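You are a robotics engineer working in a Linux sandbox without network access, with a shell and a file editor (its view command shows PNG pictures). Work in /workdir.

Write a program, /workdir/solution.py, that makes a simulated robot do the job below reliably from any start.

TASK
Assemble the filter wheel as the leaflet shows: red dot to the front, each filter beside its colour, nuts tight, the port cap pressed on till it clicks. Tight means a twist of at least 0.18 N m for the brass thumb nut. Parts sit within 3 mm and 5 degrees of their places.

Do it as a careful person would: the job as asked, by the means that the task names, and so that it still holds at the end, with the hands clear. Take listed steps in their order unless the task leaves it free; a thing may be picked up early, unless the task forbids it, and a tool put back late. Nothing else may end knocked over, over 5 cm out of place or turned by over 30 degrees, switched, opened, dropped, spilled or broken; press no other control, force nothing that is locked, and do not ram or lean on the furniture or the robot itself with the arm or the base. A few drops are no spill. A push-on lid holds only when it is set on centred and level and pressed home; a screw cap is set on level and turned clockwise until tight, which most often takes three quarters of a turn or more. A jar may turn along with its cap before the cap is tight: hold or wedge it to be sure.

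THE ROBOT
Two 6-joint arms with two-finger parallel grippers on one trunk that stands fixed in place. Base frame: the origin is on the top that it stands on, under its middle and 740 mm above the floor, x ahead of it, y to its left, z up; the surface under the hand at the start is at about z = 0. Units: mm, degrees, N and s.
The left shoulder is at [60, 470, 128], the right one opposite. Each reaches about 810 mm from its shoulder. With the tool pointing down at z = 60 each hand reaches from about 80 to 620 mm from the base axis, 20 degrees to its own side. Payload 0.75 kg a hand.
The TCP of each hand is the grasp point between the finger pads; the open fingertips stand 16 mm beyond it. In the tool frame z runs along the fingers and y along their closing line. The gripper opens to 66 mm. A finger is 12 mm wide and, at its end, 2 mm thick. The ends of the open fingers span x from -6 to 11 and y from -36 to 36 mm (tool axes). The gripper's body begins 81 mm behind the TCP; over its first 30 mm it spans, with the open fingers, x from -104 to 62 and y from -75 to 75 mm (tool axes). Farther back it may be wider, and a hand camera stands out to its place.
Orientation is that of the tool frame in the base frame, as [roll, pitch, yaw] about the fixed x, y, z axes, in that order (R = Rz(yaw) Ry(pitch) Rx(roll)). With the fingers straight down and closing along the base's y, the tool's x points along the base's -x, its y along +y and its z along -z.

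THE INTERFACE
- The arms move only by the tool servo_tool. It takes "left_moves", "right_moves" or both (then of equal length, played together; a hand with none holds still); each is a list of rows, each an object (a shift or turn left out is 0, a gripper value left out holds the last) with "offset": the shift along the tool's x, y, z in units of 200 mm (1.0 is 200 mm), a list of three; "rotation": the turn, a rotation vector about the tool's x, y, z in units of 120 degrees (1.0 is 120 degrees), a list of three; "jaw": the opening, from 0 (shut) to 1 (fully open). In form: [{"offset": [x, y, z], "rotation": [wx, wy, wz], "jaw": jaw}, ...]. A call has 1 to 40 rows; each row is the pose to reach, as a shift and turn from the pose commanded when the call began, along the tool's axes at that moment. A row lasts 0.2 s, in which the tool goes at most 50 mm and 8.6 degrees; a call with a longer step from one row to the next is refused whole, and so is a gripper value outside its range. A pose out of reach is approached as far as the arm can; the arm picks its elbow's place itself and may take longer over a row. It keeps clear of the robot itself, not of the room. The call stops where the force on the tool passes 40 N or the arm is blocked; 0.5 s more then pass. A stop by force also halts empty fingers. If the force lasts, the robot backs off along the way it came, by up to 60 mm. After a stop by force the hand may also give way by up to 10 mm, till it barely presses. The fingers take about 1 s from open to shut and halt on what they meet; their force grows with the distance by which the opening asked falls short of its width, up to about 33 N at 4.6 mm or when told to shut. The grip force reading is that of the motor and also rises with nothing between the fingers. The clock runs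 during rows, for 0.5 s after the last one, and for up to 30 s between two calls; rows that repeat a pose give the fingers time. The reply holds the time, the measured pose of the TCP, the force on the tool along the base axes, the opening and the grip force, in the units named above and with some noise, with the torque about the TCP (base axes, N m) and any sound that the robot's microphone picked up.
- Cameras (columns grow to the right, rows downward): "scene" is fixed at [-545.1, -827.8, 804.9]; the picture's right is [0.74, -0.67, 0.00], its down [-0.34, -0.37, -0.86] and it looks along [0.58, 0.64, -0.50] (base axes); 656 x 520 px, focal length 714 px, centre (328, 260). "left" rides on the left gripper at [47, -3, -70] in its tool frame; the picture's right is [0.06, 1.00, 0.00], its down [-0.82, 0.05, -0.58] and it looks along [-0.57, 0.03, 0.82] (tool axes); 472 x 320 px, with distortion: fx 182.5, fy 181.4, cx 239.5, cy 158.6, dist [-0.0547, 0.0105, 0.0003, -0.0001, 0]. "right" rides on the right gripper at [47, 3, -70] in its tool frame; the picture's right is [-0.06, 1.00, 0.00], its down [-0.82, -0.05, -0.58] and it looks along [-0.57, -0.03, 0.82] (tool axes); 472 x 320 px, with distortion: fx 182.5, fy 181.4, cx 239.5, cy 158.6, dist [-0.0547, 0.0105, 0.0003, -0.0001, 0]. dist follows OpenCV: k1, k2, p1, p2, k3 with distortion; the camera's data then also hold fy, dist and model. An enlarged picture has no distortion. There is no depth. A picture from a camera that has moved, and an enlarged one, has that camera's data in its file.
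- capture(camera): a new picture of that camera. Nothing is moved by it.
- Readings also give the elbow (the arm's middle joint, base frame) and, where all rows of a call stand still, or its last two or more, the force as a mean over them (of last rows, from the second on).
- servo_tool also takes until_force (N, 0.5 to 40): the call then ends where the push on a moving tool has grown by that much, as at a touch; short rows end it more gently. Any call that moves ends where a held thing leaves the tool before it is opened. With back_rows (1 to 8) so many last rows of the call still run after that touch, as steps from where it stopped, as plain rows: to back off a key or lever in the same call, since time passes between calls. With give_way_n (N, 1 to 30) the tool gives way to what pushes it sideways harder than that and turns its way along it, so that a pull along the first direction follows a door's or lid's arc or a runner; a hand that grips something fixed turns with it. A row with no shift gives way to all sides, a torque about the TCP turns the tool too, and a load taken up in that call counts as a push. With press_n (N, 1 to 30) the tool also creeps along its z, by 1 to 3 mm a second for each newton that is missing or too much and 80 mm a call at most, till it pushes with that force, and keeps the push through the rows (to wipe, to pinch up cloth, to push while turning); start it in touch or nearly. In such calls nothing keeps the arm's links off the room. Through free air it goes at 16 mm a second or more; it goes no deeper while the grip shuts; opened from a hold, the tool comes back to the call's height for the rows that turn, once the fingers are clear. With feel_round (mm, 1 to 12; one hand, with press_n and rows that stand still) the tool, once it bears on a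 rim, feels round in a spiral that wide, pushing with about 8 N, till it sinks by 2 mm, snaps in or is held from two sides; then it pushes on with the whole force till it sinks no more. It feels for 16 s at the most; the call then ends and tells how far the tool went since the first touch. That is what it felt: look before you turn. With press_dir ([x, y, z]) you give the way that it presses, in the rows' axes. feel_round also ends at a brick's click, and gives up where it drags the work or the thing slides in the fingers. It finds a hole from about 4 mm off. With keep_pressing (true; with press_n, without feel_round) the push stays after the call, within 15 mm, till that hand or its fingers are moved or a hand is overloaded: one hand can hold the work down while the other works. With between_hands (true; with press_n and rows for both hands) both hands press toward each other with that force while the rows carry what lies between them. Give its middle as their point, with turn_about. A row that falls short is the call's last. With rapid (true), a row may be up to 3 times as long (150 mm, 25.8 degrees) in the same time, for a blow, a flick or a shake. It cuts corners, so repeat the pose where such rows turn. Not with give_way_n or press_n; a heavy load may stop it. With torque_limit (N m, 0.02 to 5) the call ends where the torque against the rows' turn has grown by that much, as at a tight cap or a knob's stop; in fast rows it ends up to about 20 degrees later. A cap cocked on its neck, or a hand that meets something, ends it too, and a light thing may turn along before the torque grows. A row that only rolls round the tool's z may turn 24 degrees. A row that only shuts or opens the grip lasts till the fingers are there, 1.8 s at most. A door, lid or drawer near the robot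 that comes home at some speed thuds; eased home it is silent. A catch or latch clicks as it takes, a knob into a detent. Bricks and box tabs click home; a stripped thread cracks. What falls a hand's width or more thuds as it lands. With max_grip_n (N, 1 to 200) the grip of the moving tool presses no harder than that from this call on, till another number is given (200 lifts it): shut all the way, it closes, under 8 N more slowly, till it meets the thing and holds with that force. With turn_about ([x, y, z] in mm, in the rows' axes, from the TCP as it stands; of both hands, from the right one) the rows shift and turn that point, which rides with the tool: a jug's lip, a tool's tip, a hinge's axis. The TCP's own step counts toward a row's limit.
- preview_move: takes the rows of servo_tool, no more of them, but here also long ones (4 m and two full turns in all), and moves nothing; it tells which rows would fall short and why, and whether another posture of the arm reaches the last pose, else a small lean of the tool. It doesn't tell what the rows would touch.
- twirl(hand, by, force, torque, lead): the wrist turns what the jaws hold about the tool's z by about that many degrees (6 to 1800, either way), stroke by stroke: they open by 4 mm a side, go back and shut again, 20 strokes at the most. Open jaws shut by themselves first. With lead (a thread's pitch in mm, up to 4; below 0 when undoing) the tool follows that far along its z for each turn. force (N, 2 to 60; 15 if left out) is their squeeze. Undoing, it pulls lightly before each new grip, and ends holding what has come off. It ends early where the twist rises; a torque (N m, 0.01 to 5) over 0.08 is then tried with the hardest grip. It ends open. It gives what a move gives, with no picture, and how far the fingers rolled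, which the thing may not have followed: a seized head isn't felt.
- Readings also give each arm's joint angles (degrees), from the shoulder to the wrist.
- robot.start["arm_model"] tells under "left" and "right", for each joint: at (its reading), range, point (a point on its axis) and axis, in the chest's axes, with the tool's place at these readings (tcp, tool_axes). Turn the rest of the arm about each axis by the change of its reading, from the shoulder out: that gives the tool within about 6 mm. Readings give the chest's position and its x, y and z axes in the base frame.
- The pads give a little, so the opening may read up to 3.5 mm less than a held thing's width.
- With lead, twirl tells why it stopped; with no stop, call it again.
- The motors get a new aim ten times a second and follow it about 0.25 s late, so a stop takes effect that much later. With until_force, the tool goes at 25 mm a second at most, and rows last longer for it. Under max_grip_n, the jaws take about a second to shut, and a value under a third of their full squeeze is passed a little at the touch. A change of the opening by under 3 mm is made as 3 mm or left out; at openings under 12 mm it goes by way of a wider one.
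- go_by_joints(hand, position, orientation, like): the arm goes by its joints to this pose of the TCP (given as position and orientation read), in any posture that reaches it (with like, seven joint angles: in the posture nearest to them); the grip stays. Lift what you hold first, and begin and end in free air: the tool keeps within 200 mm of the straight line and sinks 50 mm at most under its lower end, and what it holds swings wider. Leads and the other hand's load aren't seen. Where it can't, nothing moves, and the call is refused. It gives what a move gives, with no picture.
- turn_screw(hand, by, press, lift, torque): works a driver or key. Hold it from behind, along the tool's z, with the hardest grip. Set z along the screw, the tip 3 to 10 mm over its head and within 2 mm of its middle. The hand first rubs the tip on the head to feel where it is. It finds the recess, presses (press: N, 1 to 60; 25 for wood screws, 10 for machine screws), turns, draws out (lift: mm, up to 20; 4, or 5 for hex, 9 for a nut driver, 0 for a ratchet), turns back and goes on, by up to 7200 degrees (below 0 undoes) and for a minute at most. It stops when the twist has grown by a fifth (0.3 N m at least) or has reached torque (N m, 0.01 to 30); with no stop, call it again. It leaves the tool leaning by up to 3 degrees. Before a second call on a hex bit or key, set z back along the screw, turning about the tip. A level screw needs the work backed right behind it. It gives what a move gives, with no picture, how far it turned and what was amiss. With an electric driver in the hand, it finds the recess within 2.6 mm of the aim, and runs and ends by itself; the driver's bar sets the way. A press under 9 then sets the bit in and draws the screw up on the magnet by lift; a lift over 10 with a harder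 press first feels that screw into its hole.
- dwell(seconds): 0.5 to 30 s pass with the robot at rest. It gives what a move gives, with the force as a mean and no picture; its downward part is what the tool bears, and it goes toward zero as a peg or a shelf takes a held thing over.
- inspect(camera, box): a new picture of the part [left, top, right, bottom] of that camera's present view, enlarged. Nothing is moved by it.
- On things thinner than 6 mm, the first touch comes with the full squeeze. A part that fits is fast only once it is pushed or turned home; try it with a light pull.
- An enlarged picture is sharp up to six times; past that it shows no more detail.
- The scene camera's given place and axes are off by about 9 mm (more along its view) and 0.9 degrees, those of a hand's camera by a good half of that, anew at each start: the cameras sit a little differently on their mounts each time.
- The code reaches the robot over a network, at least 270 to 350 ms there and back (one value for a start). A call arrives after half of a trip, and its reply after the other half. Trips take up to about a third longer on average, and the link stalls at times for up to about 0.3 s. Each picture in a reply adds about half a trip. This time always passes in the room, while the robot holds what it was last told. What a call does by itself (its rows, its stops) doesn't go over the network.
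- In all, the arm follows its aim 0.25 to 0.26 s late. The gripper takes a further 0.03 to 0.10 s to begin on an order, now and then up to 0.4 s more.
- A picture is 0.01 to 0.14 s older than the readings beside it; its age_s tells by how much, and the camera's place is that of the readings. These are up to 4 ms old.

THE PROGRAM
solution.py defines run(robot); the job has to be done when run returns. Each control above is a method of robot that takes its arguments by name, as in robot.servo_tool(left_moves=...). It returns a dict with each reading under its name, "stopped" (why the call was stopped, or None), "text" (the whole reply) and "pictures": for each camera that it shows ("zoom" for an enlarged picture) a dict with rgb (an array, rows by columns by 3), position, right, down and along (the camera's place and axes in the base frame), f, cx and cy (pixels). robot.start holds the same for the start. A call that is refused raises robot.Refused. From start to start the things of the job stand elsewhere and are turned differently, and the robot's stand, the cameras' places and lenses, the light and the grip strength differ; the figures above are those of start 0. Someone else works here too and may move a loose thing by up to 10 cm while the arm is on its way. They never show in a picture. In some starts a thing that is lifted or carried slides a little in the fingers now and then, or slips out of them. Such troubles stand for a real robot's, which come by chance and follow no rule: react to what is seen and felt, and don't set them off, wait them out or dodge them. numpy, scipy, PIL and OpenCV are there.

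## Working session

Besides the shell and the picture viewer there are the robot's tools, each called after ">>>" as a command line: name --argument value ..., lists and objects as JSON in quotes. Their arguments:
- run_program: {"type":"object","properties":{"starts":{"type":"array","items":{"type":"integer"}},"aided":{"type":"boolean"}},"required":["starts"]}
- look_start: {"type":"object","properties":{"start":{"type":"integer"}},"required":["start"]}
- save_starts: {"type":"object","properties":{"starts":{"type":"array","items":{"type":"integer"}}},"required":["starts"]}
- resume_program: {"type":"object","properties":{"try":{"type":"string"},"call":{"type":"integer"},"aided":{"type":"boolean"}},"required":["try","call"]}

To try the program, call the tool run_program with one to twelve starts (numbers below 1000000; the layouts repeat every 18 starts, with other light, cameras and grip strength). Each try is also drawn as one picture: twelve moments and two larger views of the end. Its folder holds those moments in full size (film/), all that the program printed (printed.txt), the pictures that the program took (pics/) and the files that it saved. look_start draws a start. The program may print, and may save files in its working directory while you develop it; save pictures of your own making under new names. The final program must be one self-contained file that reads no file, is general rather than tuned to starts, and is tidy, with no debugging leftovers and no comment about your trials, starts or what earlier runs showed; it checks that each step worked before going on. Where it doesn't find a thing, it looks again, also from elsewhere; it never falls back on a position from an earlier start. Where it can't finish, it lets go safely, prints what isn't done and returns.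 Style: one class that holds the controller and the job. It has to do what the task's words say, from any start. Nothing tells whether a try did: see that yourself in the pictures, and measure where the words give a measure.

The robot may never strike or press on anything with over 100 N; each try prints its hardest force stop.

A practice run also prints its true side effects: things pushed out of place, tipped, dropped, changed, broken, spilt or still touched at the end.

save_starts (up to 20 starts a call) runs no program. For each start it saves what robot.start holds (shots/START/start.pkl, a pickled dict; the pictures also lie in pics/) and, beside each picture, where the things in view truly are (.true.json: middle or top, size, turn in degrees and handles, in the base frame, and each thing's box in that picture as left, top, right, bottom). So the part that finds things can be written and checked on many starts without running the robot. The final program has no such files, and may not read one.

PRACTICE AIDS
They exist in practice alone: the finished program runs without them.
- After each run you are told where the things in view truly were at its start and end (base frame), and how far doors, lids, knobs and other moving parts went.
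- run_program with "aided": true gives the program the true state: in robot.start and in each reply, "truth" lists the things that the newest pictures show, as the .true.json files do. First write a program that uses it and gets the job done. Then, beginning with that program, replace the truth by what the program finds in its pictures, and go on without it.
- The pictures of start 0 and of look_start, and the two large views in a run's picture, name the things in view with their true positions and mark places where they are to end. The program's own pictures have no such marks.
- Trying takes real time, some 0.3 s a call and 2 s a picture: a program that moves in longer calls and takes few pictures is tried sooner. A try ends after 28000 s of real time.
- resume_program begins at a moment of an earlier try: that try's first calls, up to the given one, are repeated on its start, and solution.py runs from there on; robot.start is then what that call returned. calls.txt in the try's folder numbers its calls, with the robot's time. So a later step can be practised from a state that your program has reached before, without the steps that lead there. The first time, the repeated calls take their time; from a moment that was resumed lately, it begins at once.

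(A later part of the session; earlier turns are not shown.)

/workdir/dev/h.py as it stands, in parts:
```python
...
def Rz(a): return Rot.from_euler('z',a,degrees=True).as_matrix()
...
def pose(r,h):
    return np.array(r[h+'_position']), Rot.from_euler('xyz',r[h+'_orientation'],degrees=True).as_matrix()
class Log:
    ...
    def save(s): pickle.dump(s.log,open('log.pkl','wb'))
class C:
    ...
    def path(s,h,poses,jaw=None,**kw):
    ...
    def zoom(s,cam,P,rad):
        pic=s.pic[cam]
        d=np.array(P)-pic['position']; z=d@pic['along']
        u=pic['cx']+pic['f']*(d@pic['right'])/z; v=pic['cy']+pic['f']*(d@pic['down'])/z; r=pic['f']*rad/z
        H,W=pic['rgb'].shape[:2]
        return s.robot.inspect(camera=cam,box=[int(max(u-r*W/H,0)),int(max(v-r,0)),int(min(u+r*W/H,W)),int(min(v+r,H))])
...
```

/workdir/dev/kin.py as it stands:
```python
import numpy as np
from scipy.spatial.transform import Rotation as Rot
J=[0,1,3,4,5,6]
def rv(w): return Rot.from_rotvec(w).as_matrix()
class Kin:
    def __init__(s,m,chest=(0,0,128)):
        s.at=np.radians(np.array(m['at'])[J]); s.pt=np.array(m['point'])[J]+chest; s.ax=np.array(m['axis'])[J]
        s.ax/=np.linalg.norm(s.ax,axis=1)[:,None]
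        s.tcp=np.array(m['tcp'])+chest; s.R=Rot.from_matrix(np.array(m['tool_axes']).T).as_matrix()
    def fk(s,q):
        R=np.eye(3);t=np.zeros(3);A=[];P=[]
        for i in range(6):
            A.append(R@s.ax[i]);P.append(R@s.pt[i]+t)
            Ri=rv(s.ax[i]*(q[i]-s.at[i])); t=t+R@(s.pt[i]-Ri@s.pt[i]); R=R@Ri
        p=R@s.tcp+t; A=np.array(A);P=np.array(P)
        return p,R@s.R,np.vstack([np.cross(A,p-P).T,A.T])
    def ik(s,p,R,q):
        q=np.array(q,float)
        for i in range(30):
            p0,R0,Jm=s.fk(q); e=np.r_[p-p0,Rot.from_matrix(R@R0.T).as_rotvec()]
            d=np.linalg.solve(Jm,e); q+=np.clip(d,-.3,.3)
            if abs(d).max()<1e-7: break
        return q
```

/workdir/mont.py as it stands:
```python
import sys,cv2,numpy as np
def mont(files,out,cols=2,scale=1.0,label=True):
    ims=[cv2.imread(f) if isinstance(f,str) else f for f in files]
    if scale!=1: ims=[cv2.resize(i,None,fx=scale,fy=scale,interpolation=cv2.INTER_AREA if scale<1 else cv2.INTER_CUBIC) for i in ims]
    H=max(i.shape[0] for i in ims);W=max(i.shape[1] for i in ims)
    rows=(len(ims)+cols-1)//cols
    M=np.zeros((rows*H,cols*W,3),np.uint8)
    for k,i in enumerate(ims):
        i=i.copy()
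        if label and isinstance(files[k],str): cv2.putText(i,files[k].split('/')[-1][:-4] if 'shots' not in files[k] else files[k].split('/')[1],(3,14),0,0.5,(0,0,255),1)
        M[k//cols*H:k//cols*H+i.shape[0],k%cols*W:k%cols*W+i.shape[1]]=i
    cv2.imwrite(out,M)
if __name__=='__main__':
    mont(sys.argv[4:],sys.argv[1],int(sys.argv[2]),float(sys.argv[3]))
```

```bash
cd /workdir; cat > dev/vis.py <<'E'
import numpy as np, cv2
from scipy.spatial.transform import Rotation as Rot
def T(R=None,p=(0,0,0)):
    M=np.eye(4); M[:3,3]=p
    if R is not None: M[:3,:3]=R
    return M
def inv(M): return T(M[:3,:3].T,-M[:3,:3].T@M[:3,3])
def app(M,P): return np.asarray(P,float)@M[:3,:3].T+M[:3,3]
def twist(x): return T(Rot.from_rotvec(x[3:]).as_matrix(),x[:3])
def log(M): return np.r_[M[:3,3],Rot.from_matrix(M[:3,:3]).as_rotvec()]
def campose(p): return T(Rot.from_matrix(np.array([p['right'],p['down'],p['along']]).T).as_matrix(),p['position'])
def proj(p,X):
    x=X[...,:2]/np.maximum(X[...,2:],1e-3)
    if 'dist' in p:
        k1,k2,p1,p2,k3=p['dist']; r2=np.minimum((x*x).sum(-1),4); a,b=x[...,0],x[...,1]
        g=1+r2*(k1+r2*(k2+r2*k3))
        x=np.stack([a*g+2*p1*a*b+p2*(r2+2*a*a),b*g+p1*(r2+2*b*b)+2*p2*a*b],-1)
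    return x*[p['f'],p.get('fy',p['f'])]+[p['cx']+OFF,p['cy']+OFF]
OFF=-0.5
def circle(x,y,z,r,n=24,a0=0,a1=360):
    a=np.radians(a0+(a1-a0)*(np.arange(n)+.5)/n); c,s=np.cos(a),np.sin(a)
    return np.c_[x+r*c,y+r*s,z+0*a,-s,c,0*a]
def line(a,b,n=10):
    a=np.array(a,float);b=np.array(b,float); t=((np.arange(n)+.5)/n)[:,None]
    return np.c_[a+(b-a)*t,np.tile((b-a)/np.linalg.norm(b-a),(n,1))]
def sides(x,y,z0,z1,r,eye,n=6):
    d=eye[:2]-[x,y]; L=np.linalg.norm(d); a=np.arctan2(d[1],d[0]); b=np.arccos(min(r/L,1)); o=[]
    for sg in (1,-1):
        p=[x+r*np.cos(a+sg*b),y+r*np.sin(a+sg*b)]
        o.append(line(p+[z0],p+[z1],n))
    return np.vstack(o)
def hid(P,eye,cyls):
    d=eye-P; out=np.zeros(len(P),bool)
    for x,y,z0,z1,r in cyls:
        t0=np.maximum((z0-P[:,2])/d[:,2],0); t1=(z1-P[:,2])/d[:,2]
        q=P[:,:2]-[x,y]; t=np.clip(-(q*d[:,:2]).sum(1)/((d[:,:2]**2).sum(1)+1e-9),t0,np.maximum(t1,t0))
        out|=(t1>t0+1e-4)&(np.linalg.norm(q+t[:,None]*d[:,:2],axis=1)<r-0.03)
    return out
def through(P,eye,x,y,z,r):
    d=eye-P; q=P+d*((z-P[:,2])/d[:,2])[:,None]
    return np.hypot(q[:,0]-x,q[:,1]-y)<r
def measure(p,M,E,rng,mask=None):
    X=app(M,E[:,:3]); u=proj(p,X); t=proj(p,X+0.1*E[:,3:6]@M[:3,:3].T)-u
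    t/=np.linalg.norm(t,axis=1)[:,None]+1e-9; n=np.c_[t[:,1],-t[:,0]]
    img=p['rgb'].astype(np.float32); s=np.arange(-rng-1.5,rng+1.51,0.5)
    prof=0
    for k in (-1,0,1):
        g=(u[:,None]+s[None,:,None]*n[:,None]+k*t[:,None]).astype(np.float32)
        prof=prof+cv2.remap(img,g[...,0],g[...,1],cv2.INTER_CUBIC,borderMode=cv2.BORDER_REPLICATE)/3
    G=np.linalg.norm(prof[:,4:]-prof[:,:-4]+prof[:,3:-1]-prof[:,1:-3],axis=2); s=s[2:-2]
    pk=(G[:,1:-1]>G[:,:-2])&(G[:,1:-1]>=G[:,2:])
    sc=np.where(pk,np.minimum(G[:,1:-1],120)*np.exp(-.5*(s[1:-1]/(0.6*rng))**2),0); j=sc.argmax(1)+1; i=np.arange(len(u))
    a,b,c=G[i,j-1],G[i,j],G[i,j+1]; off=s[j]+0.25*(a-c)/np.minimum(a-2*b+c,-1e-6)
    H,W=img.shape[:2]
    ok=(sc.max(1)>0)&(b>20)&(u[:,0]>2)&(u[:,0]<W-3)&(u[:,1]>2)&(u[:,1]<H-3)&(X[:,2]>5)
    if mask is not None: ok&=~mask[np.clip(u[:,1].round().astype(int),0,H-1),np.clip(u[:,0].round().astype(int),0,W-1)]
    return u+off[:,None]*n,n,ok
def draw(p,M,E,k=3,ok=None,img=None,col=(0,255,0)):
    im=cv2.resize(p['rgb'][:,:,::-1],None,fx=k,fy=k,interpolation=cv2.INTER_CUBIC) if img is None else img
    u=proj(p,app(M,E[:,:3]))
    for i,(a,b) in enumerate((u+.5)*k-.5):
        if abs(a)<1e4 and abs(b)<1e4: cv2.circle(im,(int(a*16),int(b*16)),14,col if ok is None or ok[i] else (0,0,255),-1,cv2.LINE_AA,4)
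    return im
from scipy.optimize import least_squares
def bundle(pics,Ms,model,dims,free,rngs=(8,5,3,2,1.5),masks=None,share=None,prior=0.0):
    """Ms: cam<-obj per pose; share[i]= pose index of picture i"""
    share=share or list(range(len(pics))); dims=dict(dims); Ms=list(Ms)
    for rng in rngs:
        obs=[]
        for i,p in enumerate(pics):
            M=Ms[share[i]]; eye=inv(M)[:3,3]; E,v=model(dims,eye)
            q,n,ok=measure(p,M,E,rng*(1.5 if 'dist' not in p and rng>2 else 1),None if masks is None else masks[i]); obs.append((q,n,ok&v,eye))
        def res(x):
            d=dict(dims); d.update({k:dims[k]+x[j] for j,k in enumerate(free)}); r=[]
            for i,p in enumerate(pics):
                q,n,ok,eye=obs[i]; k=len(free)+6*share[i]
                M=Ms[share[i]]@twist(x[k:k+6]*[1,1,1,.01,.01,.01]); E,_=model(d,eye)
                r.append(((proj(p,app(M,E[ok,:3]))-q[ok])*n[ok]).sum(1))
            return np.concatenate(r+[x*0.02])
        s=least_squares(res,np.zeros(len(free)+6*len(Ms)),loss='cauchy',f_scale=rng/5,max_nfev=12)
        x=s.x
        for j,k in enumerate(free): dims[k]+=x[j]
        Ms=[M@twist(x[len(free)+6*i:][:6]*[1,1,1,.01,.01,.01]) for i,M in enumerate(Ms)]
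    print('n',len(s.fun),'mad',np.median(abs(s.fun))*1.48)
    return Ms,dims,obs
def darkmask(p,k=7):
    g=cv2.GaussianBlur(p['rgb'],(0,0),1).max(2)<60
    n,l,st,_=cv2.connectedComponentsWithStats(g.astype(np.uint8)); H,W=g.shape
    m=np.isin(l,[i for i in range(1,n) if st[i,4]>1500 and st[i,1]+st[i,3]>H*.7])
    return cv2.dilate(m.astype(np.uint8),np.ones((k,k)))>0
E
cat > dev/fitbase.py <<'E'
import sys; sys.path[:0]=['dev','.']
from h import *; from vis import *; import vis; from mont import mont
np.set_printoptions(precision=2,suppress=True,linewidth=200)
L=pickle.load(open('runs/006_start1/log.pkl','rb'))
pics=[list(r['pictures'].values())[0] for n,k,r,t in L if n in('capture','inspect') and t[0]=='base']
rs=[r for n,k,r,t in L if n=='capture' and t[0]=='base']
d0=dict(xf=-76,xb=78,hy=74,pr=13,pi=10,px=-42,pz=0.5,t0=-72,t1=-61,tw=6,fx=-62,fy=62,bx=68,r=5.5,sr=2.5,h1=36,h2=48,ar=6,ah=31,fl=-4)
def model(d,eye):
    E=[line([d['xf'],-70,0],[d['xf'],70,0],20),line([d['xb'],-70,0],[d['xb'],70,0],20),line([-70,d['hy'],0],[70,d['hy'],0],20),line([-70,-d['hy'],0],[70,-d['hy'],0],20),
       circle(d['px'],0,d['pz'],d['pr']),line([d['t0'],0,0],[d['t1'],d['tw'],0],6)[1:-1],line([d['t0'],0,0],[d['t1'],-d['tw'],0],6)[1:-1],line([d['t1'],d['tw'],0],[d['t1'],-d['tw'],0],6)[1:-1]]
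    cy=[(0,0,0,d['ah'],d['ar'])]
    for x,y in ((d['fx'],d['fy']),(d['fx'],-d['fy']),(d['bx'],0)):
        E+=[sides(x,y,2,d['h1']-2,d['r'],eye,8),sides(x,y,d['h1']+1,d['h2']-1,d['sr'],eye,4),circle(x,y,d['h1'],d['r'],12),circle(x,y,d['h2'],d['sr'],8)]
        cy+=[(x,y,0,d['h1'],d['r']),(x,y,0,d['h2'],d['sr'])]
    E+=[sides(0,0,2,d['ah']-2,d['ar'],eye,8),circle(0,0,d['ah'],d['ar'],12,-120,120)]
    E=np.vstack(E); return E,~hid(E[:,:3],eye,cy)
if __name__=='__main__':
    B=T(None,[304,69,24]); Ms=[]
    for p in pics[::2]:
        M=inv(campose(p))@B; E,v=model(d0,inv(M)[:3,3]); 
        g=cv2.GaussianBlur(p['rgb'],(0,0),1.5).astype(np.float32); gx=cv2.Sobel(g,-1,1,0); gy=cv2.Sobel(g,-1,0,1); best=(-1,)
        X=app(M,E[v,:3]); t=proj(p,X+.1*E[v,3:]@M[:3,:3].T)-proj(p,X); t/=np.linalg.norm(t,axis=1)[:,None]
        for a in np.arange(-8,8.1,.5):
          for b in np.arange(-8,8.1,.5):
            M2=twist(np.radians([0,0,0,a,b,0]))@M; u=proj(p,app(M2,E[v,:3])).round().astype(int).clip(0,[471,319])
            sc=np.minimum(np.linalg.norm(gx[u[:,1],u[:,0]]*t[:,1:]-gy[u[:,1],u[:,0]]*t[:,:1],axis=1),100).sum()
            if sc>best[0]: best=(sc,M2,a,b)
        Ms.append(best[1]); print(best[2:])
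    masks=[darkmask(p) for p in pics]; sh=[i//2 for i in range(len(pics))]
    Ms,d,obs=bundle(pics,Ms,model,d0,[],masks=masks,share=sh,rngs=(8,5,3))
    for off in (0,-0.5):
        vis.OFF=off
        Ms,d,obs=bundle(pics,Ms,model,d0,[k for k in d0 if k not in('hy','fl')],masks=masks,share=sh,rngs=(3,2,1.5))
        print(off,{k:round(float(v),2) for k,v in d.items()})
    for M,p,r in zip(Ms,pics[::2],rs):
        C=B@inv(M); print(r['left_joint angles'],C[:3,3]-p['position'],Rot.from_matrix(C[:3,:3]@campose(p)[:3,:3].T).as_rotvec(degrees=True))
    mont([draw(p,Ms[i//2],model(d,obs[i][3])[0],2,obs[i][2]) for i,p in enumerate(pics) if i in (3,5,7,9)],'/tmp/a.png',2)
E
time python3 dev/fitbase.py
```

```text
(np.float64(0.0), np.float64(1.5))
(np.float64(-0.5), np.float64(2.5))
(np.float64(0.5), np.float64(1.5))
(np.float64(0.5), np.float64(-1.0))
(np.float64(0.0), np.float64(-1.5))
(np.float64(-2.0), np.float64(-1.0))
(np.float64(-1.0), np.float64(-2.5))
n 3206 mad 0.8197800009806455
n 3135 mad 0.3074163848630892
0 {'xf': -74.17, 'xb': 77.8, 'hy': 74.0, 'pr': 13.88, 'pi': 10.0, 'px': -41.09, 'pz': 2.94, 't0': -71.45, 't1': -60.88, 'tw': 5.98, 'fx': -60.69, 'fy': 60.52, 'bx': 66.39, 'r': 5.78, 'sr': 2.79, 'h1': 36.59, 'h2': 49.88, 'ar': 5.63, 'ah': 32.08, 'fl': -4.0}
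n 3144 mad 0.3067985168747199
-0.5 {'xf': -74.25, 'xb': 77.73, 'hy': 74.0, 'pr': 13.87, 'pi': 10.0, 'px': -41.11, 'pz': 3.16, 't0': -71.46, 't1': -60.33, 'tw': 6.35, 'fx': -60.71, 'fy': 60.58, 'bx': 66.27, 'r': 5.8, 'sr': 2.3, 'h1': 36.64, 'h2': 50.32, 'ar': 5.59, 'ah': 32.43, 'fl': -4.0}Traceback (most recent call last):
  File "/workdir/dev/fitbase.py", line 36, in <module>
    C=B@inv(M); print(r['left_joint angles'],C[:3,3]-p['position'],Rot.from_matrix(C[:3,:3]@campose(p)[:3,:3].T).as_rotvec(degrees=True))
                      ~^^^^^^^^^^^^^^^^^^^^^
KeyError: 'left_joint angles'

real	1m39.558s
user	1m47.120s
sys	0m0.405s
```

View /tmp/a.png

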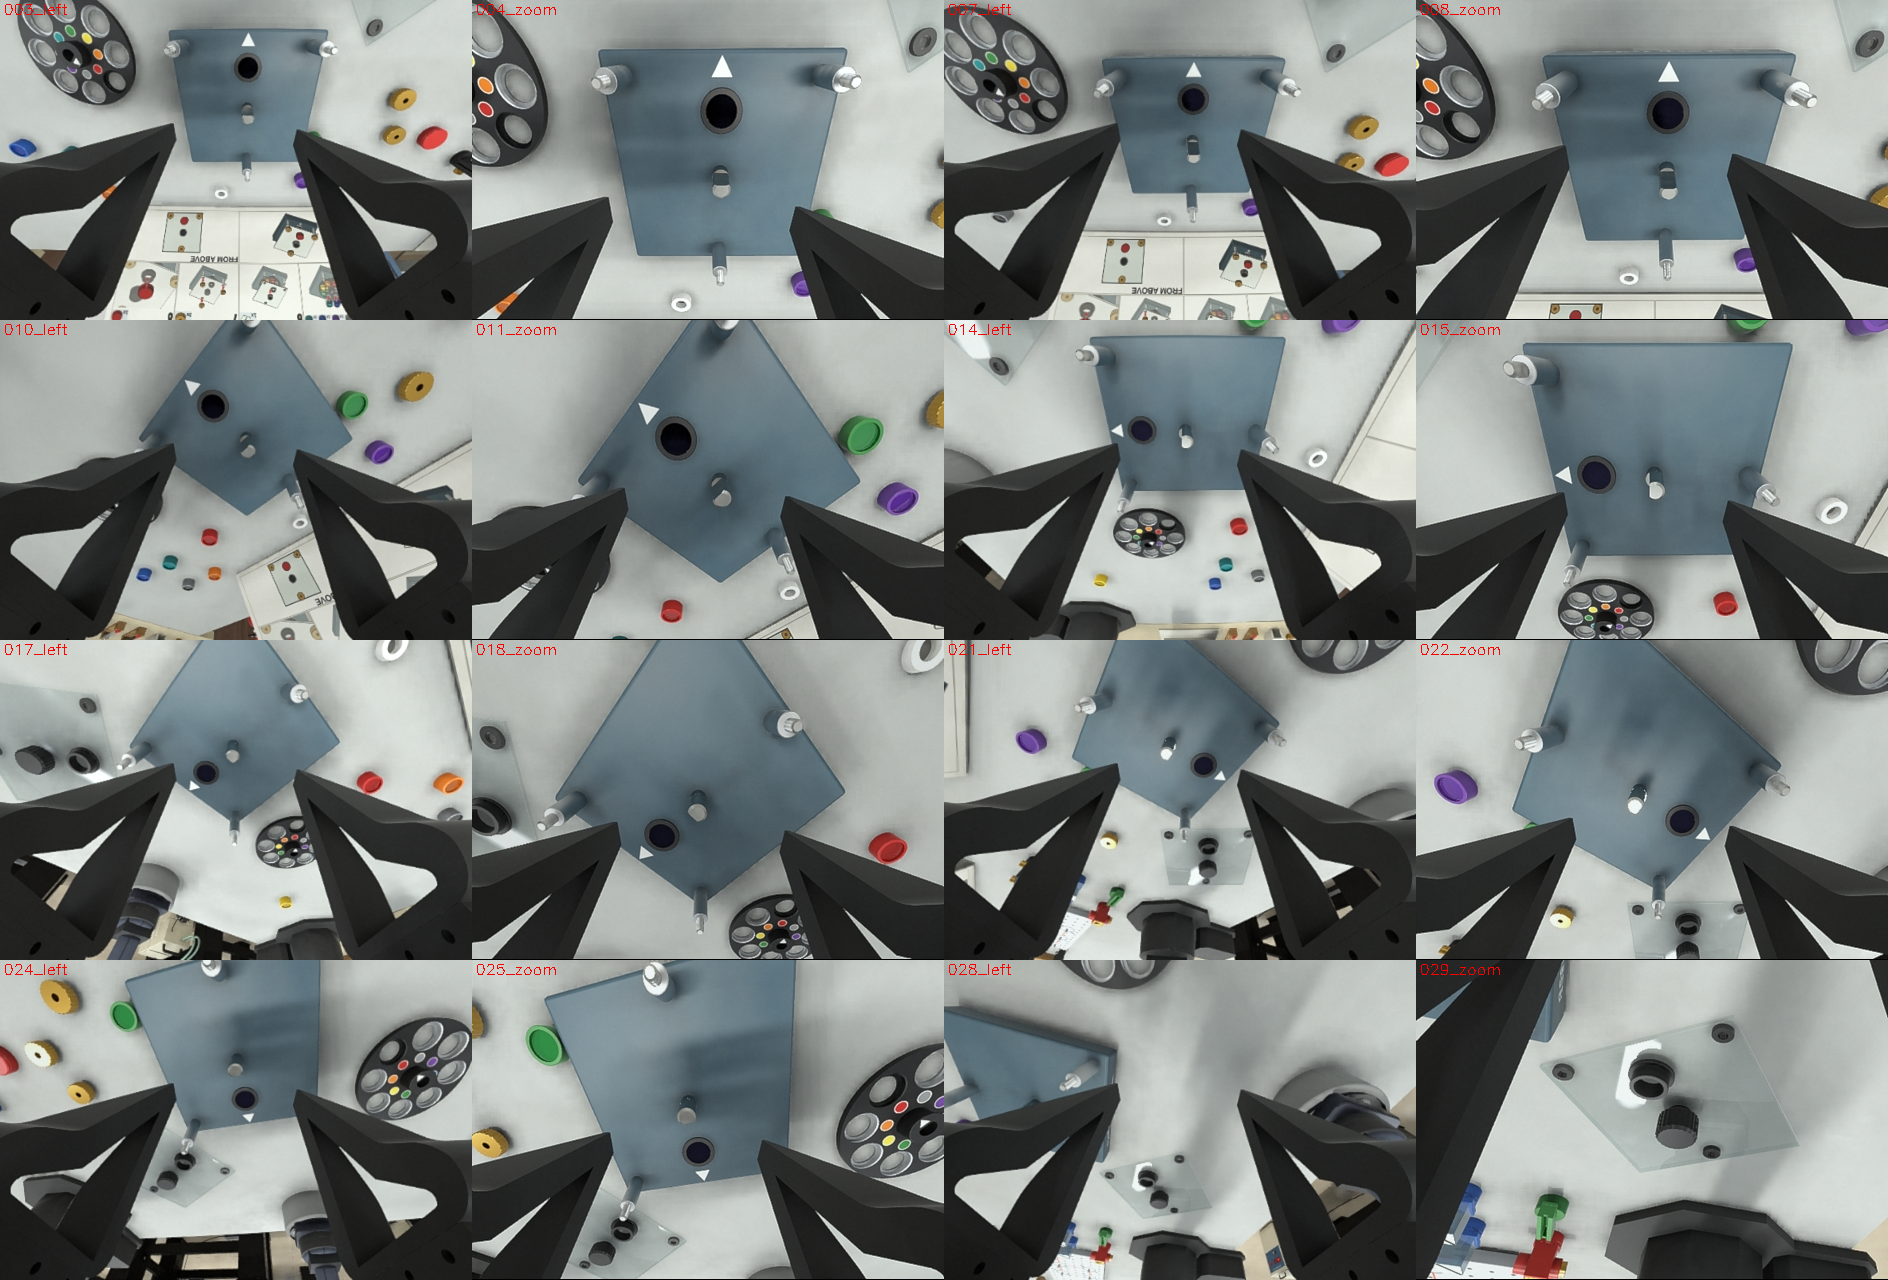

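```bash
cd /workdir; cat >> dev/h.py <<'E'
from kin import Kin,J
class A(C):
    def __init__(s,robot):
        C.__init__(s,robot); s.K={h:Kin(robot.start['arm_model'][h]) for h in s.cmd}; s.qc={h:s.q(h) for h in s.cmd}
    def q(s,h): return s.K[h].ik(*pose(s.r,h),np.radians(np.array(s.r[h+'_joint angles'])[J]))
    def solve(s,h,p,yaw,tilt=np.eye(3)):
        sg=1 if h=='left' else -1
        q1=np.degrees(np.arctan2(470-sg*p[1],p[0]-60))
        return s.K[h].ik(np.array(p,float),tilt@Rz(yaw)@D,np.radians([q1,15,80,0,85,q1+sg*yaw]))
    def goq(s,h,q1,jaw=None,hold=0,**kw):
        K=s.K[h]; q0=s.qc[h]; p0,R0,_=K.fk(q0); p1,R1,_=K.fk(q1)
        n=1
        while True:
            P=[(p0+(p1-p0)*i/n,K.fk(q0+(q1-q0)*i/n)[1]) for i in range(n+1)]
            if np.linalg.norm(p1-p0)/n<40 and max(Rot.from_matrix(a[1].T@b[1]).magnitude() for a,b in zip(P,P[1:]))<np.radians(8): break
            n+=1
        P=P[1:]+[P[-1]]*hold
        for i in range(0,len(P),20): s.path(h,P[i:i+20],jaw,**kw)
        s.qc[h]=np.array(q1); s.r['_qc']=s.qc[h].copy()
        if 'out of reach' in s.r['text'] or s.r['stopped']: print('!!',s.r['text'][-400:],s.r['stopped'])
        return s.r
    def to(s,h,p,yaw,**k): return s.goq(h,s.solve(h,p,yaw),**k)
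    def cap(s,cam):
        r=C.cap(s,cam); r['_state']=s.r; return r
E
cat > solution.py <<'E'
import sys; sys.path.insert(0,'/workdir/dev')
from h import *
def run(robot):
    c=A(robot); h='left'
    try:
        c.to('right',[300,-330,200],0)
        B=np.array([304,69,24.])
        c.to(h,[265,69,120],0,hold=2)
        q=c.qc[h].copy()
        for j in range(6):
            for d in (3,0,-3,0):
                c.robot.tag=('play',j,d); q2=q.copy(); q2[j]+=np.radians(d); c.goq(h,q2,hold=1); c.cap(h)
        for jaw in (1,.8,.6,.4,.2,0):
            c.robot.tag=('jaw',jaw); c.to(h,[200,330,110],-30,jaw=jaw,hold=5); c.cap(h)
            if jaw in (1,.4,0): c.robot.inspect(camera=h,box=[160,100,320,208])
        c.to(h,[200,330,110],-30,jaw=1,hold=5)
        for name,P,rad,z in (('cover',[138,221,10],95,100),('nut',[350,283,7],24,45),('cap',[356,346,6],28,45),('cell',[436,169,8],24,45),('post',[242,131,55],32,105),('shaft',[304,69,40],30,95)):
          for yaw,off in ((0,0),(-80,-35)) if name!='cell' else ((-90,0),(-130,-35)):
            c.robot.tag=(name,yaw); p=np.array(P)*[1,1,0]+Rz(yaw)@[off,0,0]
            c.to(h,p+[0,0,120],yaw); c.to(h,p+[0,0,z],yaw,hold=2)
            c.cap(h); c.zoom(h,P,rad); c.to(h,p+[0,0,120],yaw)
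        c.to(h,[300,330,200],0)
        h='right'
        for yaw,off in ((0,0),(45,-30),(90,10),(135,-20),(-45,-10)):
            c.robot.tag=('wheel',yaw); P=[248,-110,10]
            c.to(h,np.array(P)*[1,1,0]+Rz(yaw)@[off,0,0]+[0,0,110 if yaw else 70],yaw,hold=2)
            c.cap(h); c.zoom(h,P,62); c.zoom(h,np.array(P)+Rz(yaw)@[-20,0,0],30)
    finally: c.robot.save()
E
```

```text
(no output)
```

>>> run_program --starts '[1]'

```text
start 1: the program ran to its end; ended at 181 s after 148 calls; force stops 0; side effects: none; picture: runs/007_start1/film.png
truly, at the start (base frame, mm): thrust bush middle [466.0, 34.0, 5.0], turned -103.0 degrees; pocket wheel middle [248.0, -110.0, 11.0], turned 132.0 degrees; red filter cell middle [389.0, -86.0, 8.0], turned -80.0 degrees; orange filter cell middle [467.0, -166.0, 8.0], turned 99.0 degrees; yellow filter cell middle [131.0, -249.0, 8.0], turned 106.0 degrees; green filter cell middle [361.0, 170.0, 8.0], turned 172.0 degrees; teal filter cell middle [383.0, -192.0, 8.0], turned -151.0 degrees; blue filter cell middle [370.0, -266.0, 8.0], turned 175.0 degrees; purple filter cell middle [436.0, 169.0, 8.0], turned -116.0 degrees; grey filter cell middle [456.0, -237.0, 8.0], turned -118.0 degrees; clear wheel cover middle [138.0, 221.0, 13.0], turned 37.0 degrees; brass thumb nut middle [350.0, 283.0, 7.0], turned -98.0 degrees; brass thumb nut middle [390.0, 224.0, 7.0], turned -119.0 degrees; brass thumb nut middle [299.0, 269.0, 7.0], turned -89.0 degrees; port cap middle [356.0, 346.0, 6.0], turned -115.0 degrees; filter wheel leaflet middle [602.0, 64.0, 133.0], turned -91.0 degrees
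truly, at the end (base frame, mm): thrust bush middle [466.0, 34.0, 5.0], turned -103.0 degrees; pocket wheel middle [248.0, -110.0, 11.0], turned 132.0 degrees; red filter cell middle [389.0, -86.0, 8.0], turned -80.0 degrees; orange filter cell middle [467.0, -166.0, 8.0], turned 99.0 degrees; yellow filter cell middle [131.0, -249.0, 8.0], turned 106.0 degrees; green filter cell middle [361.0, 170.0, 8.0], turned 172.0 degrees; teal filter cell middle [383.0, -192.0, 8.0], turned -151.0 degrees; blue filter cell middle [370.0, -266.0, 8.0], turned 175.0 degrees; purple filter cell middle [436.0, 169.0, 8.0], turned -116.0 degrees; grey filter cell middle [456.0, -237.0, 8.0], turned -118.0 degrees; clear wheel cover middle [138.0, 221.0, 13.0], turned 37.0 degrees; brass thumb nut middle [350.0, 283.0, 7.0], turned -98.0 degrees; brass thumb nut middle [390.0, 224.0, 7.0], turned -119.0 degrees; brass thumb nut middle [299.0, 269.0, 7.0], turned -89.0 degrees; port cap middle [356.0, 346.0, 6.0], turned -115.0 degrees; beam splitter head middle [310.0, 425.0, 21.0], turned -90.0 degrees
```

```bash
cd /workdir; R=$(ls -d runs/* | tail -1); python3 mont.py /tmp/a.png 4 1 $(ls $R/pics/*zoom.png | head -16);  python3 mont.py /tmp/b.png 3 1 $(ls $R/pics/*zoom.png | tail -n +17 )
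```

```text
(no output)
```

View /tmp/a.png

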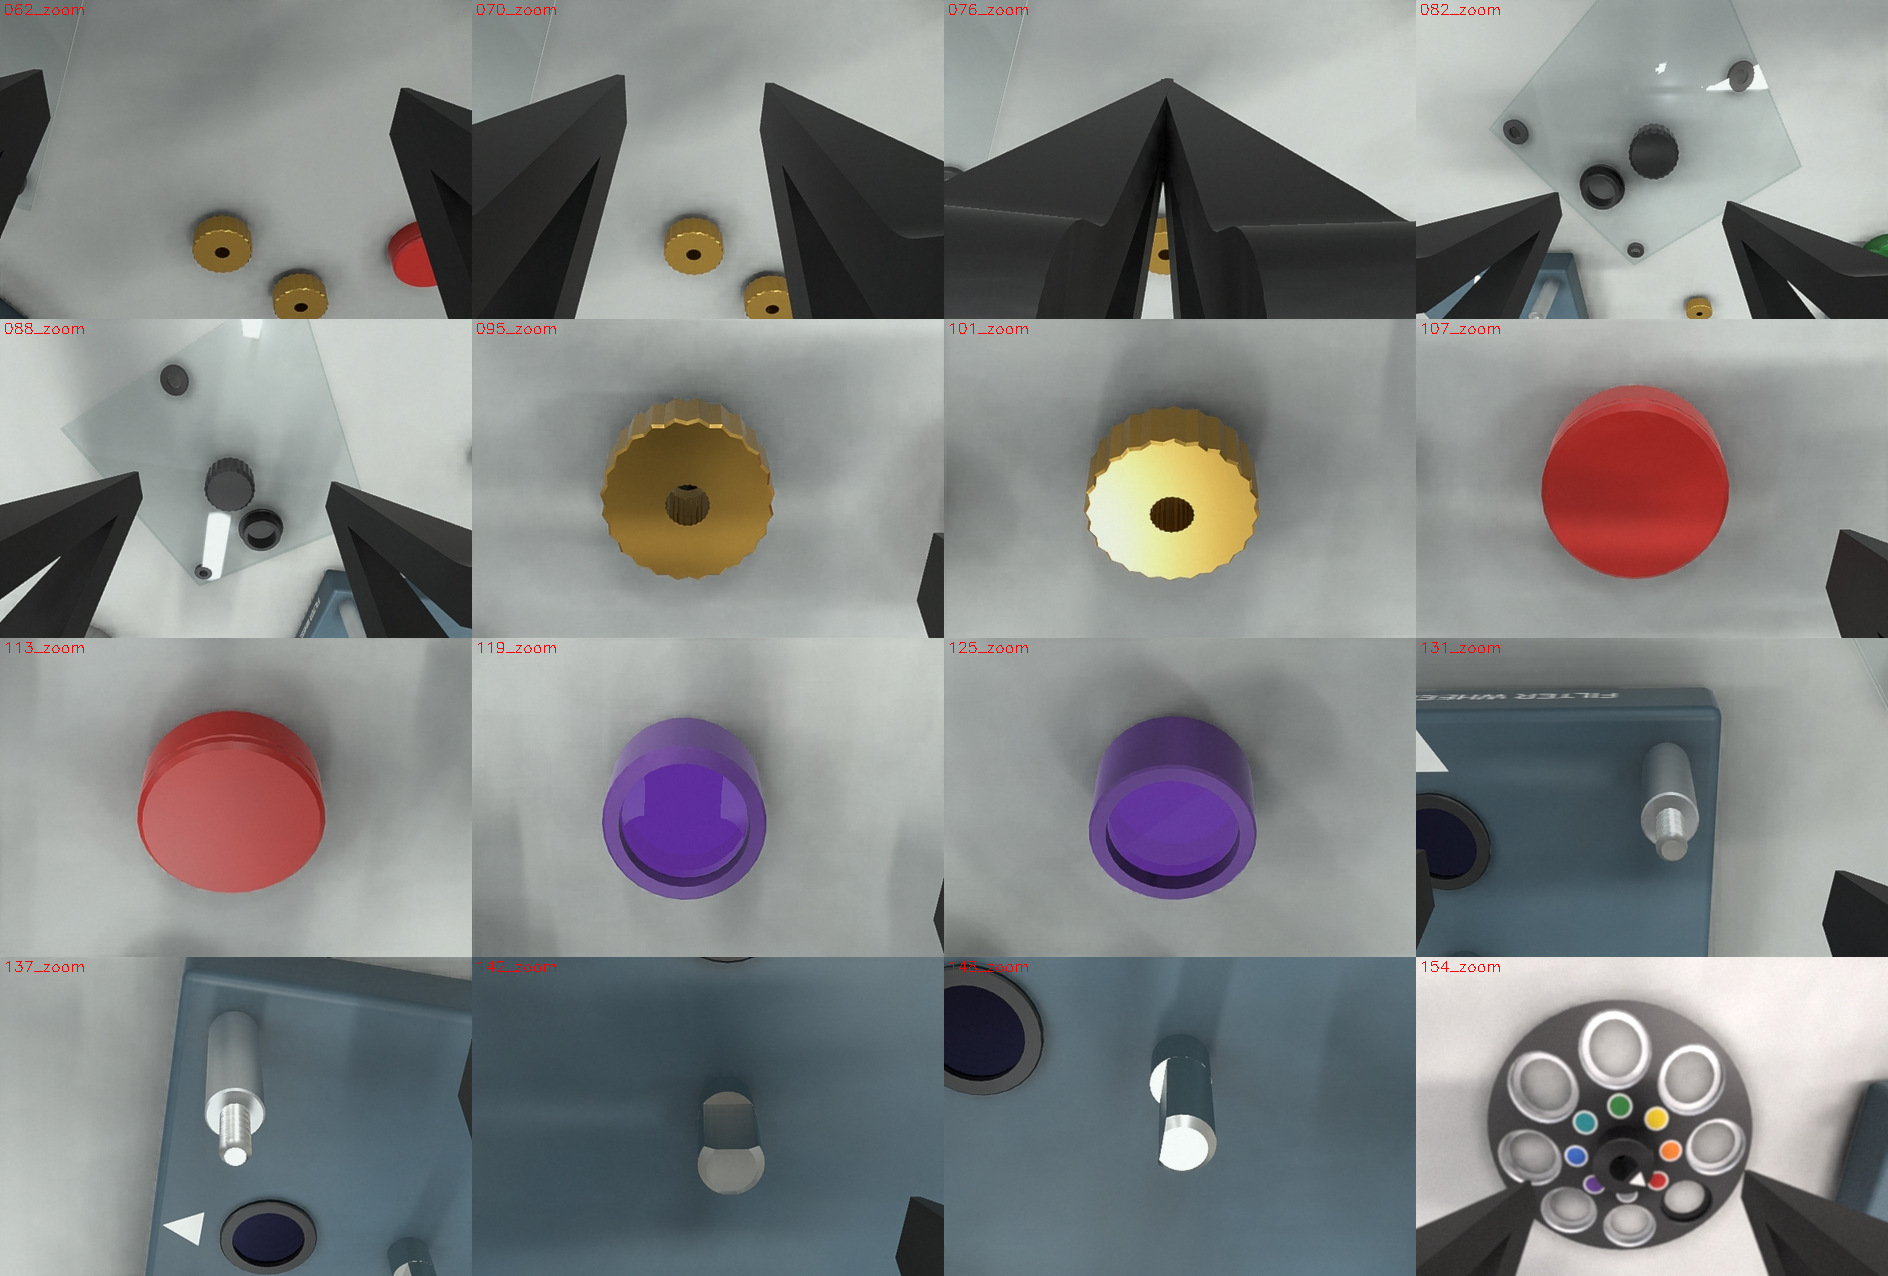

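View /tmp/b.png

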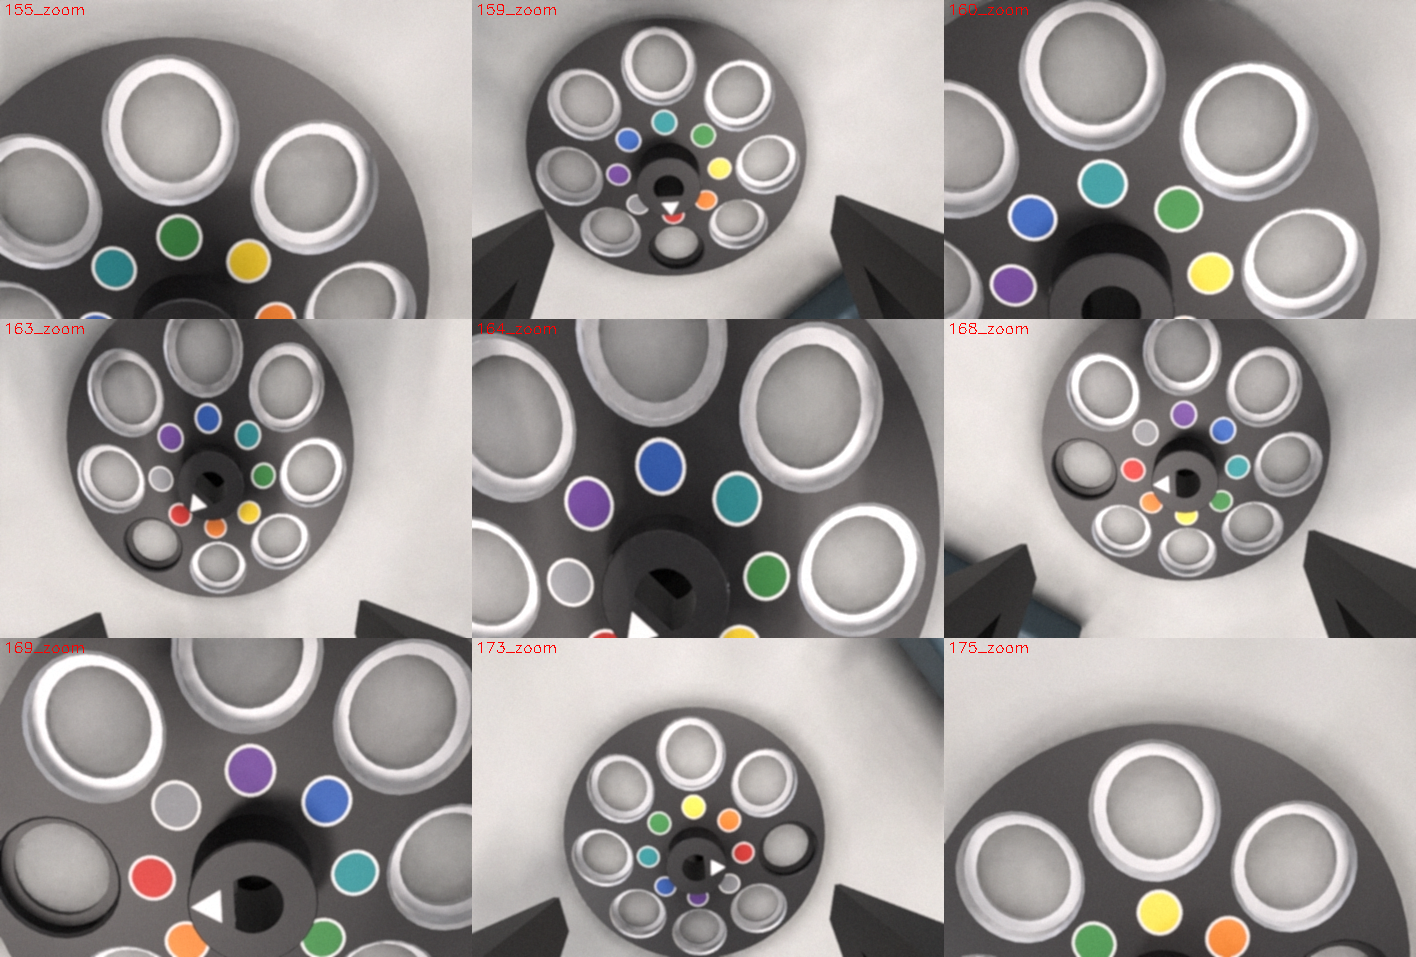

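```bash
cd /workdir; cat >> dev/vis.py <<'E'
def pjac(p,M,P,n):
    X=app(M,P); u=proj(p,X)
    g=np.stack([((proj(p,X+e*.01)-u)*n).sum(1)/.01 for e in np.eye(3)],1)@M[:3,:3]
    return u,np.c_[g,np.cross(P,g)]
def bundle(pics,Ms,model,dims,free,rngs=(8,5,3,2,1.5),masks=None,share=None,prior=np.array([.02,.02,.02,2,2,2]),quiet=False):
    share=share or list(range(len(pics))); dims=dict(dims); Ms=list(Ms); nf=len(free); N=nf+6*len(Ms)
    for rng in rngs:
        obs=[]
        for i,p in enumerate(pics):
            M=Ms[share[i]]; eye=inv(M)[:3,3]; E,v=model(dims,eye)
            q,n,ok=measure(p,M,E,rng*(max(1,p['f']/300) if rng>2 else 1),None if masks is None else masks[i]); obs.append((q,n,ok&v,eye))
        Jd=[]
        for i,p in enumerate(pics):
            q,n,ok,eye=obs[i]; M=Ms[share[i]]; u=proj(p,app(M,model(dims,eye)[0][ok,:3]))
            Jd.append(np.array([((proj(p,app(M,model({**dims,k:dims[k]+.01},eye)[0][ok,:3]))-u)*n[ok]).sum(1)/.01 for k in free]).T.reshape(len(u),nf))
        for it in range(5):
            H=np.diag(np.r_[[.01]*nf,np.tile(prior**2,len(Ms))]); b=np.zeros(N); rr=[]
            for i,p in enumerate(pics):
                q,n,ok,eye=obs[i]; u,Jp=pjac(p,Ms[share[i]],model(dims,eye)[0][ok,:3],n[ok]); r=((q[ok]-u)*n[ok]).sum(1)
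                w=1/(1+(r/(rng/5*(max(1,p['f']/300) if rng>2 else 1)))**2); Jm=np.c_[Jd[i],Jp]; ix=np.r_[0:nf,nf+6*share[i]+np.arange(6)]
                H[np.ix_(ix,ix)]+=Jm.T@(Jm*w[:,None]); b[ix]+=Jm.T@(w*r); rr.append(r)
            x=np.linalg.solve(H,b)
            for j,k in enumerate(free): dims[k]+=x[j]
            Ms=[M@twist(x[nf+6*i:][:6]) for i,M in enumerate(Ms)]
    rr=np.concatenate(rr)
    if not quiet: print('n',len(rr),'mad',round(np.median(abs(rr))*1.48,3))
    return Ms,dims,obs
def coarse(p,M,model,d0,lim=6,st=.4):
    E,v=model(d0,inv(M)[:3,3]); H,W=p['rgb'].shape[:2]
    g=cv2.GaussianBlur(p['rgb'].astype(np.float32),(0,0),1.5*max(1,p['f']/300)); gx=cv2.Sobel(g,-1,1,0); gy=cv2.Sobel(g,-1,0,1); best=(-1,)
    X=app(M,E[v,:3]); t=proj(p,X+.1*E[v,3:]@M[:3,:3].T)-proj(p,X); t/=np.linalg.norm(t,axis=1)[:,None]
    for a in np.arange(-lim,lim+.1,st):
      for b in np.arange(-lim,lim+.1,st):
        M2=twist(np.radians([0,0,0,a,b,0]))@M; u=proj(p,app(M2,E[v,:3])).round().astype(int).clip(0,[W-1,H-1])
        sc=np.minimum(np.linalg.norm(gx[u[:,1],u[:,0]]*t[:,1:]-gy[u[:,1],u[:,0]]*t[:,:1],axis=1),80).sum()
        if sc>best[0]: best=(sc,M2,a,b)
    return best[1]
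def getpics(run,f):
    import pickle
    L=pickle.load(open(run+'/log.pkl','rb')); P=[];sh=[];st=[]
    for n,k,r,t in L:
        if n in('capture','inspect') and t and f(t):
            if n=='capture': st.append((r.get('_state'),t))
            P.append(list(r['pictures'].values())[0]); sh.append(len(st)-1)
    return P,sh,st
def show(d): print({k:round(float(v),2) for k,v in d.items()})
E
cat > dev/fitbase.py <<'E'
import sys; sys.path[:0]=['dev','.']
from h import *; from vis import *; import vis; from mont import mont
np.set_printoptions(precision=2,suppress=True,linewidth=200)
d0=dict(xf=-74,xb=78,hy=74,ez=-1,pr=14,pi=11,px=-41,pz=2,t0=-71.4,t1=-60.5,tw=6,fx=-60.6,fy=60.6,bx=66.3,r=6,sr=2.9,tr=2,h1=36,h2=49,ar=6,at=4.6,ah=31)
def model(d,eye):
    ez=d['ez']
    E=[line([d['xf'],-70,ez],[d['xf'],70,ez],20),line([d['xb'],-70,ez],[d['xb'],70,ez],20),line([-70,d['hy'],ez],[70,d['hy'],ez],20),line([-70,-d['hy'],ez],[70,-d['hy'],ez],20)]
    v=[np.full(20,eye[0]>d['xf']),np.full(20,eye[0]<d['xb']),np.full(20,eye[1]<d['hy']),np.full(20,eye[1]>-d['hy'])]
    E+=[circle(d['px'],0,d['pz'],d['pr']),circle(d['px'],0,d['pz'],d['pi']),line([d['t0'],0,0],[d['t1'],d['tw'],0],6)[1:-1],line([d['t0'],0,0],[d['t1'],-d['tw'],0],6)[1:-1],line([d['t1'],d['tw'],0],[d['t1'],-d['tw'],0],6)[1:-1]]
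    cy=[(0,0,0,d['ah']-1.5,d['ar'])]
    for x,y in ((d['fx'],d['fy']),(d['fx'],-d['fy']),(d['bx'],0)):
        E+=[sides(x,y,2,d['h1']-2,d['r'],eye,8),sides(x,y,d['h1']+1,d['h2']-2,d['sr'],eye,4),circle(x,y,d['h1'],d['r'],12),circle(x,y,0,d['r'],12),circle(x,y,d['h2'],d['tr'],8)]
        cy+=[(x,y,0,d['h1'],d['r']),(x,y,0,d['h2']-1,d['sr'])]
    E+=[sides(0,0,2,d['ah']-2,d['ar'],eye,8),circle(0,0,d['ah'],d['at'],12,-120,120),circle(0,0,d['ah']-(d['ar']-d['at']),d['ar'],12,-120,120)]
    E=np.vstack(E); v=np.concatenate(v); return E,~hid(E[:,:3],eye,cy)&np.r_[v,np.ones(len(E)-len(v),bool)]
B=T(None,[304,69,24])
if __name__=='__main__':
    p1,s1,_=getpics('runs/006_start1',lambda t:t[0]=='base'); p2,s2,_=getpics('runs/007_start1',lambda t:t[0] in('post','shaft'))
    pics=p1+p2; sh=s1+[s+7 for s in s2]
    Ms=[coarse(p,inv(campose(p))@B,model,d0) for p in pics[::2]]
    masks=[darkmask(p) for p in pics]
    Ms,d,obs=bundle(pics[::2],Ms,model,d0,[],masks=masks[::2],rngs=(8,5,3))
    for off in (0,-0.5):
        vis.OFF=off
        Ms,d,obs=bundle(pics,Ms,model,d0,[k for k in d0 if k not in('hy',)],masks=masks,share=sh,rngs=(3,3,2,1.5,1.5)); show(d)
    for M,p in zip(Ms,pics[::2]):
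        C=B@inv(M); print(C[:3,3]-p['position'],Rot.from_matrix(C[:3,:3]@campose(p)[:3,:3].T).as_rotvec(degrees=True))
    mont([draw(p,Ms[i//2],model(d,obs[i][3])[0][obs[i][2]],2) for i,p in enumerate(pics) if i in (15,17,19,21)],'/tmp/a.png',2)
E
time python3 dev/fitbase.py
```

```text
n 2729 mad 0.593
n 4770 mad 0.264
{'xf': -74.09, 'xb': 77.72, 'hy': 74.0, 'ez': -2.09, 'pr': 13.82, 'pi': 10.01, 'px': -41.15, 'pz': 1.25, 't0': -71.33, 't1': -60.07, 'tw': 6.52, 'fx': -60.75, 'fy': 60.63, 'bx': 66.38, 'r': 5.83, 'sr': 2.96, 'tr': 1.91, 'h1': 34.33, 'h2': 48.63, 'ar': 5.84, 'at': 4.43, 'ah': 32.06}
n 4831 mad 0.214
{'xf': -74.05, 'xb': 77.86, 'hy': 74.0, 'ez': -2.06, 'pr': 13.8, 'pi': 10.04, 'px': -41.07, 'pz': 1.32, 't0': -71.26, 't1': -60.06, 'tw': 6.51, 'fx': -60.68, 'fy': 60.66, 'bx': 66.49, 'r': 5.84, 'sr': 2.95, 'tr': 1.93, 'h1': 34.27, 'h2': 48.62, 'ar': 5.84, 'at': 4.42, 'ah': 31.98}
[-1.81 -0.46 -2.44] [-0.05 -0.42 -3.52]
[-1.39 -0.28 -1.41] [-0.14 -0.32 -3.7 ]
[ 2.75 -1.69 -0.97] [ 0.41 -0.26 -3.67]
[ 4.98 -6.05 -0.83] [ 0.84 -0.71 -3.65]
[  3.57 -10.38  -0.53] [ 0.76 -1.3  -3.61]
[ -5.34 -10.76  -0.6 ] [-0.35 -1.47 -3.62]
[ -1.52 -13.08  -0.31] [ 0.16 -1.62 -3.66]
[-1.17 -1.32 -1.73] [-0.06 -0.36 -3.88]
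[-0.15 -4.25  0.05] [-0.11 -1.05  0.42]
[-2.79 -0.3  -1.28] [-0.07 -0.4  -3.71]
[ 4.94 -5.37 -0.65] [ 0.81 -0.62 -3.86]
real	0m11.379s
user	0m10.674s
sys	0m0.193s
```

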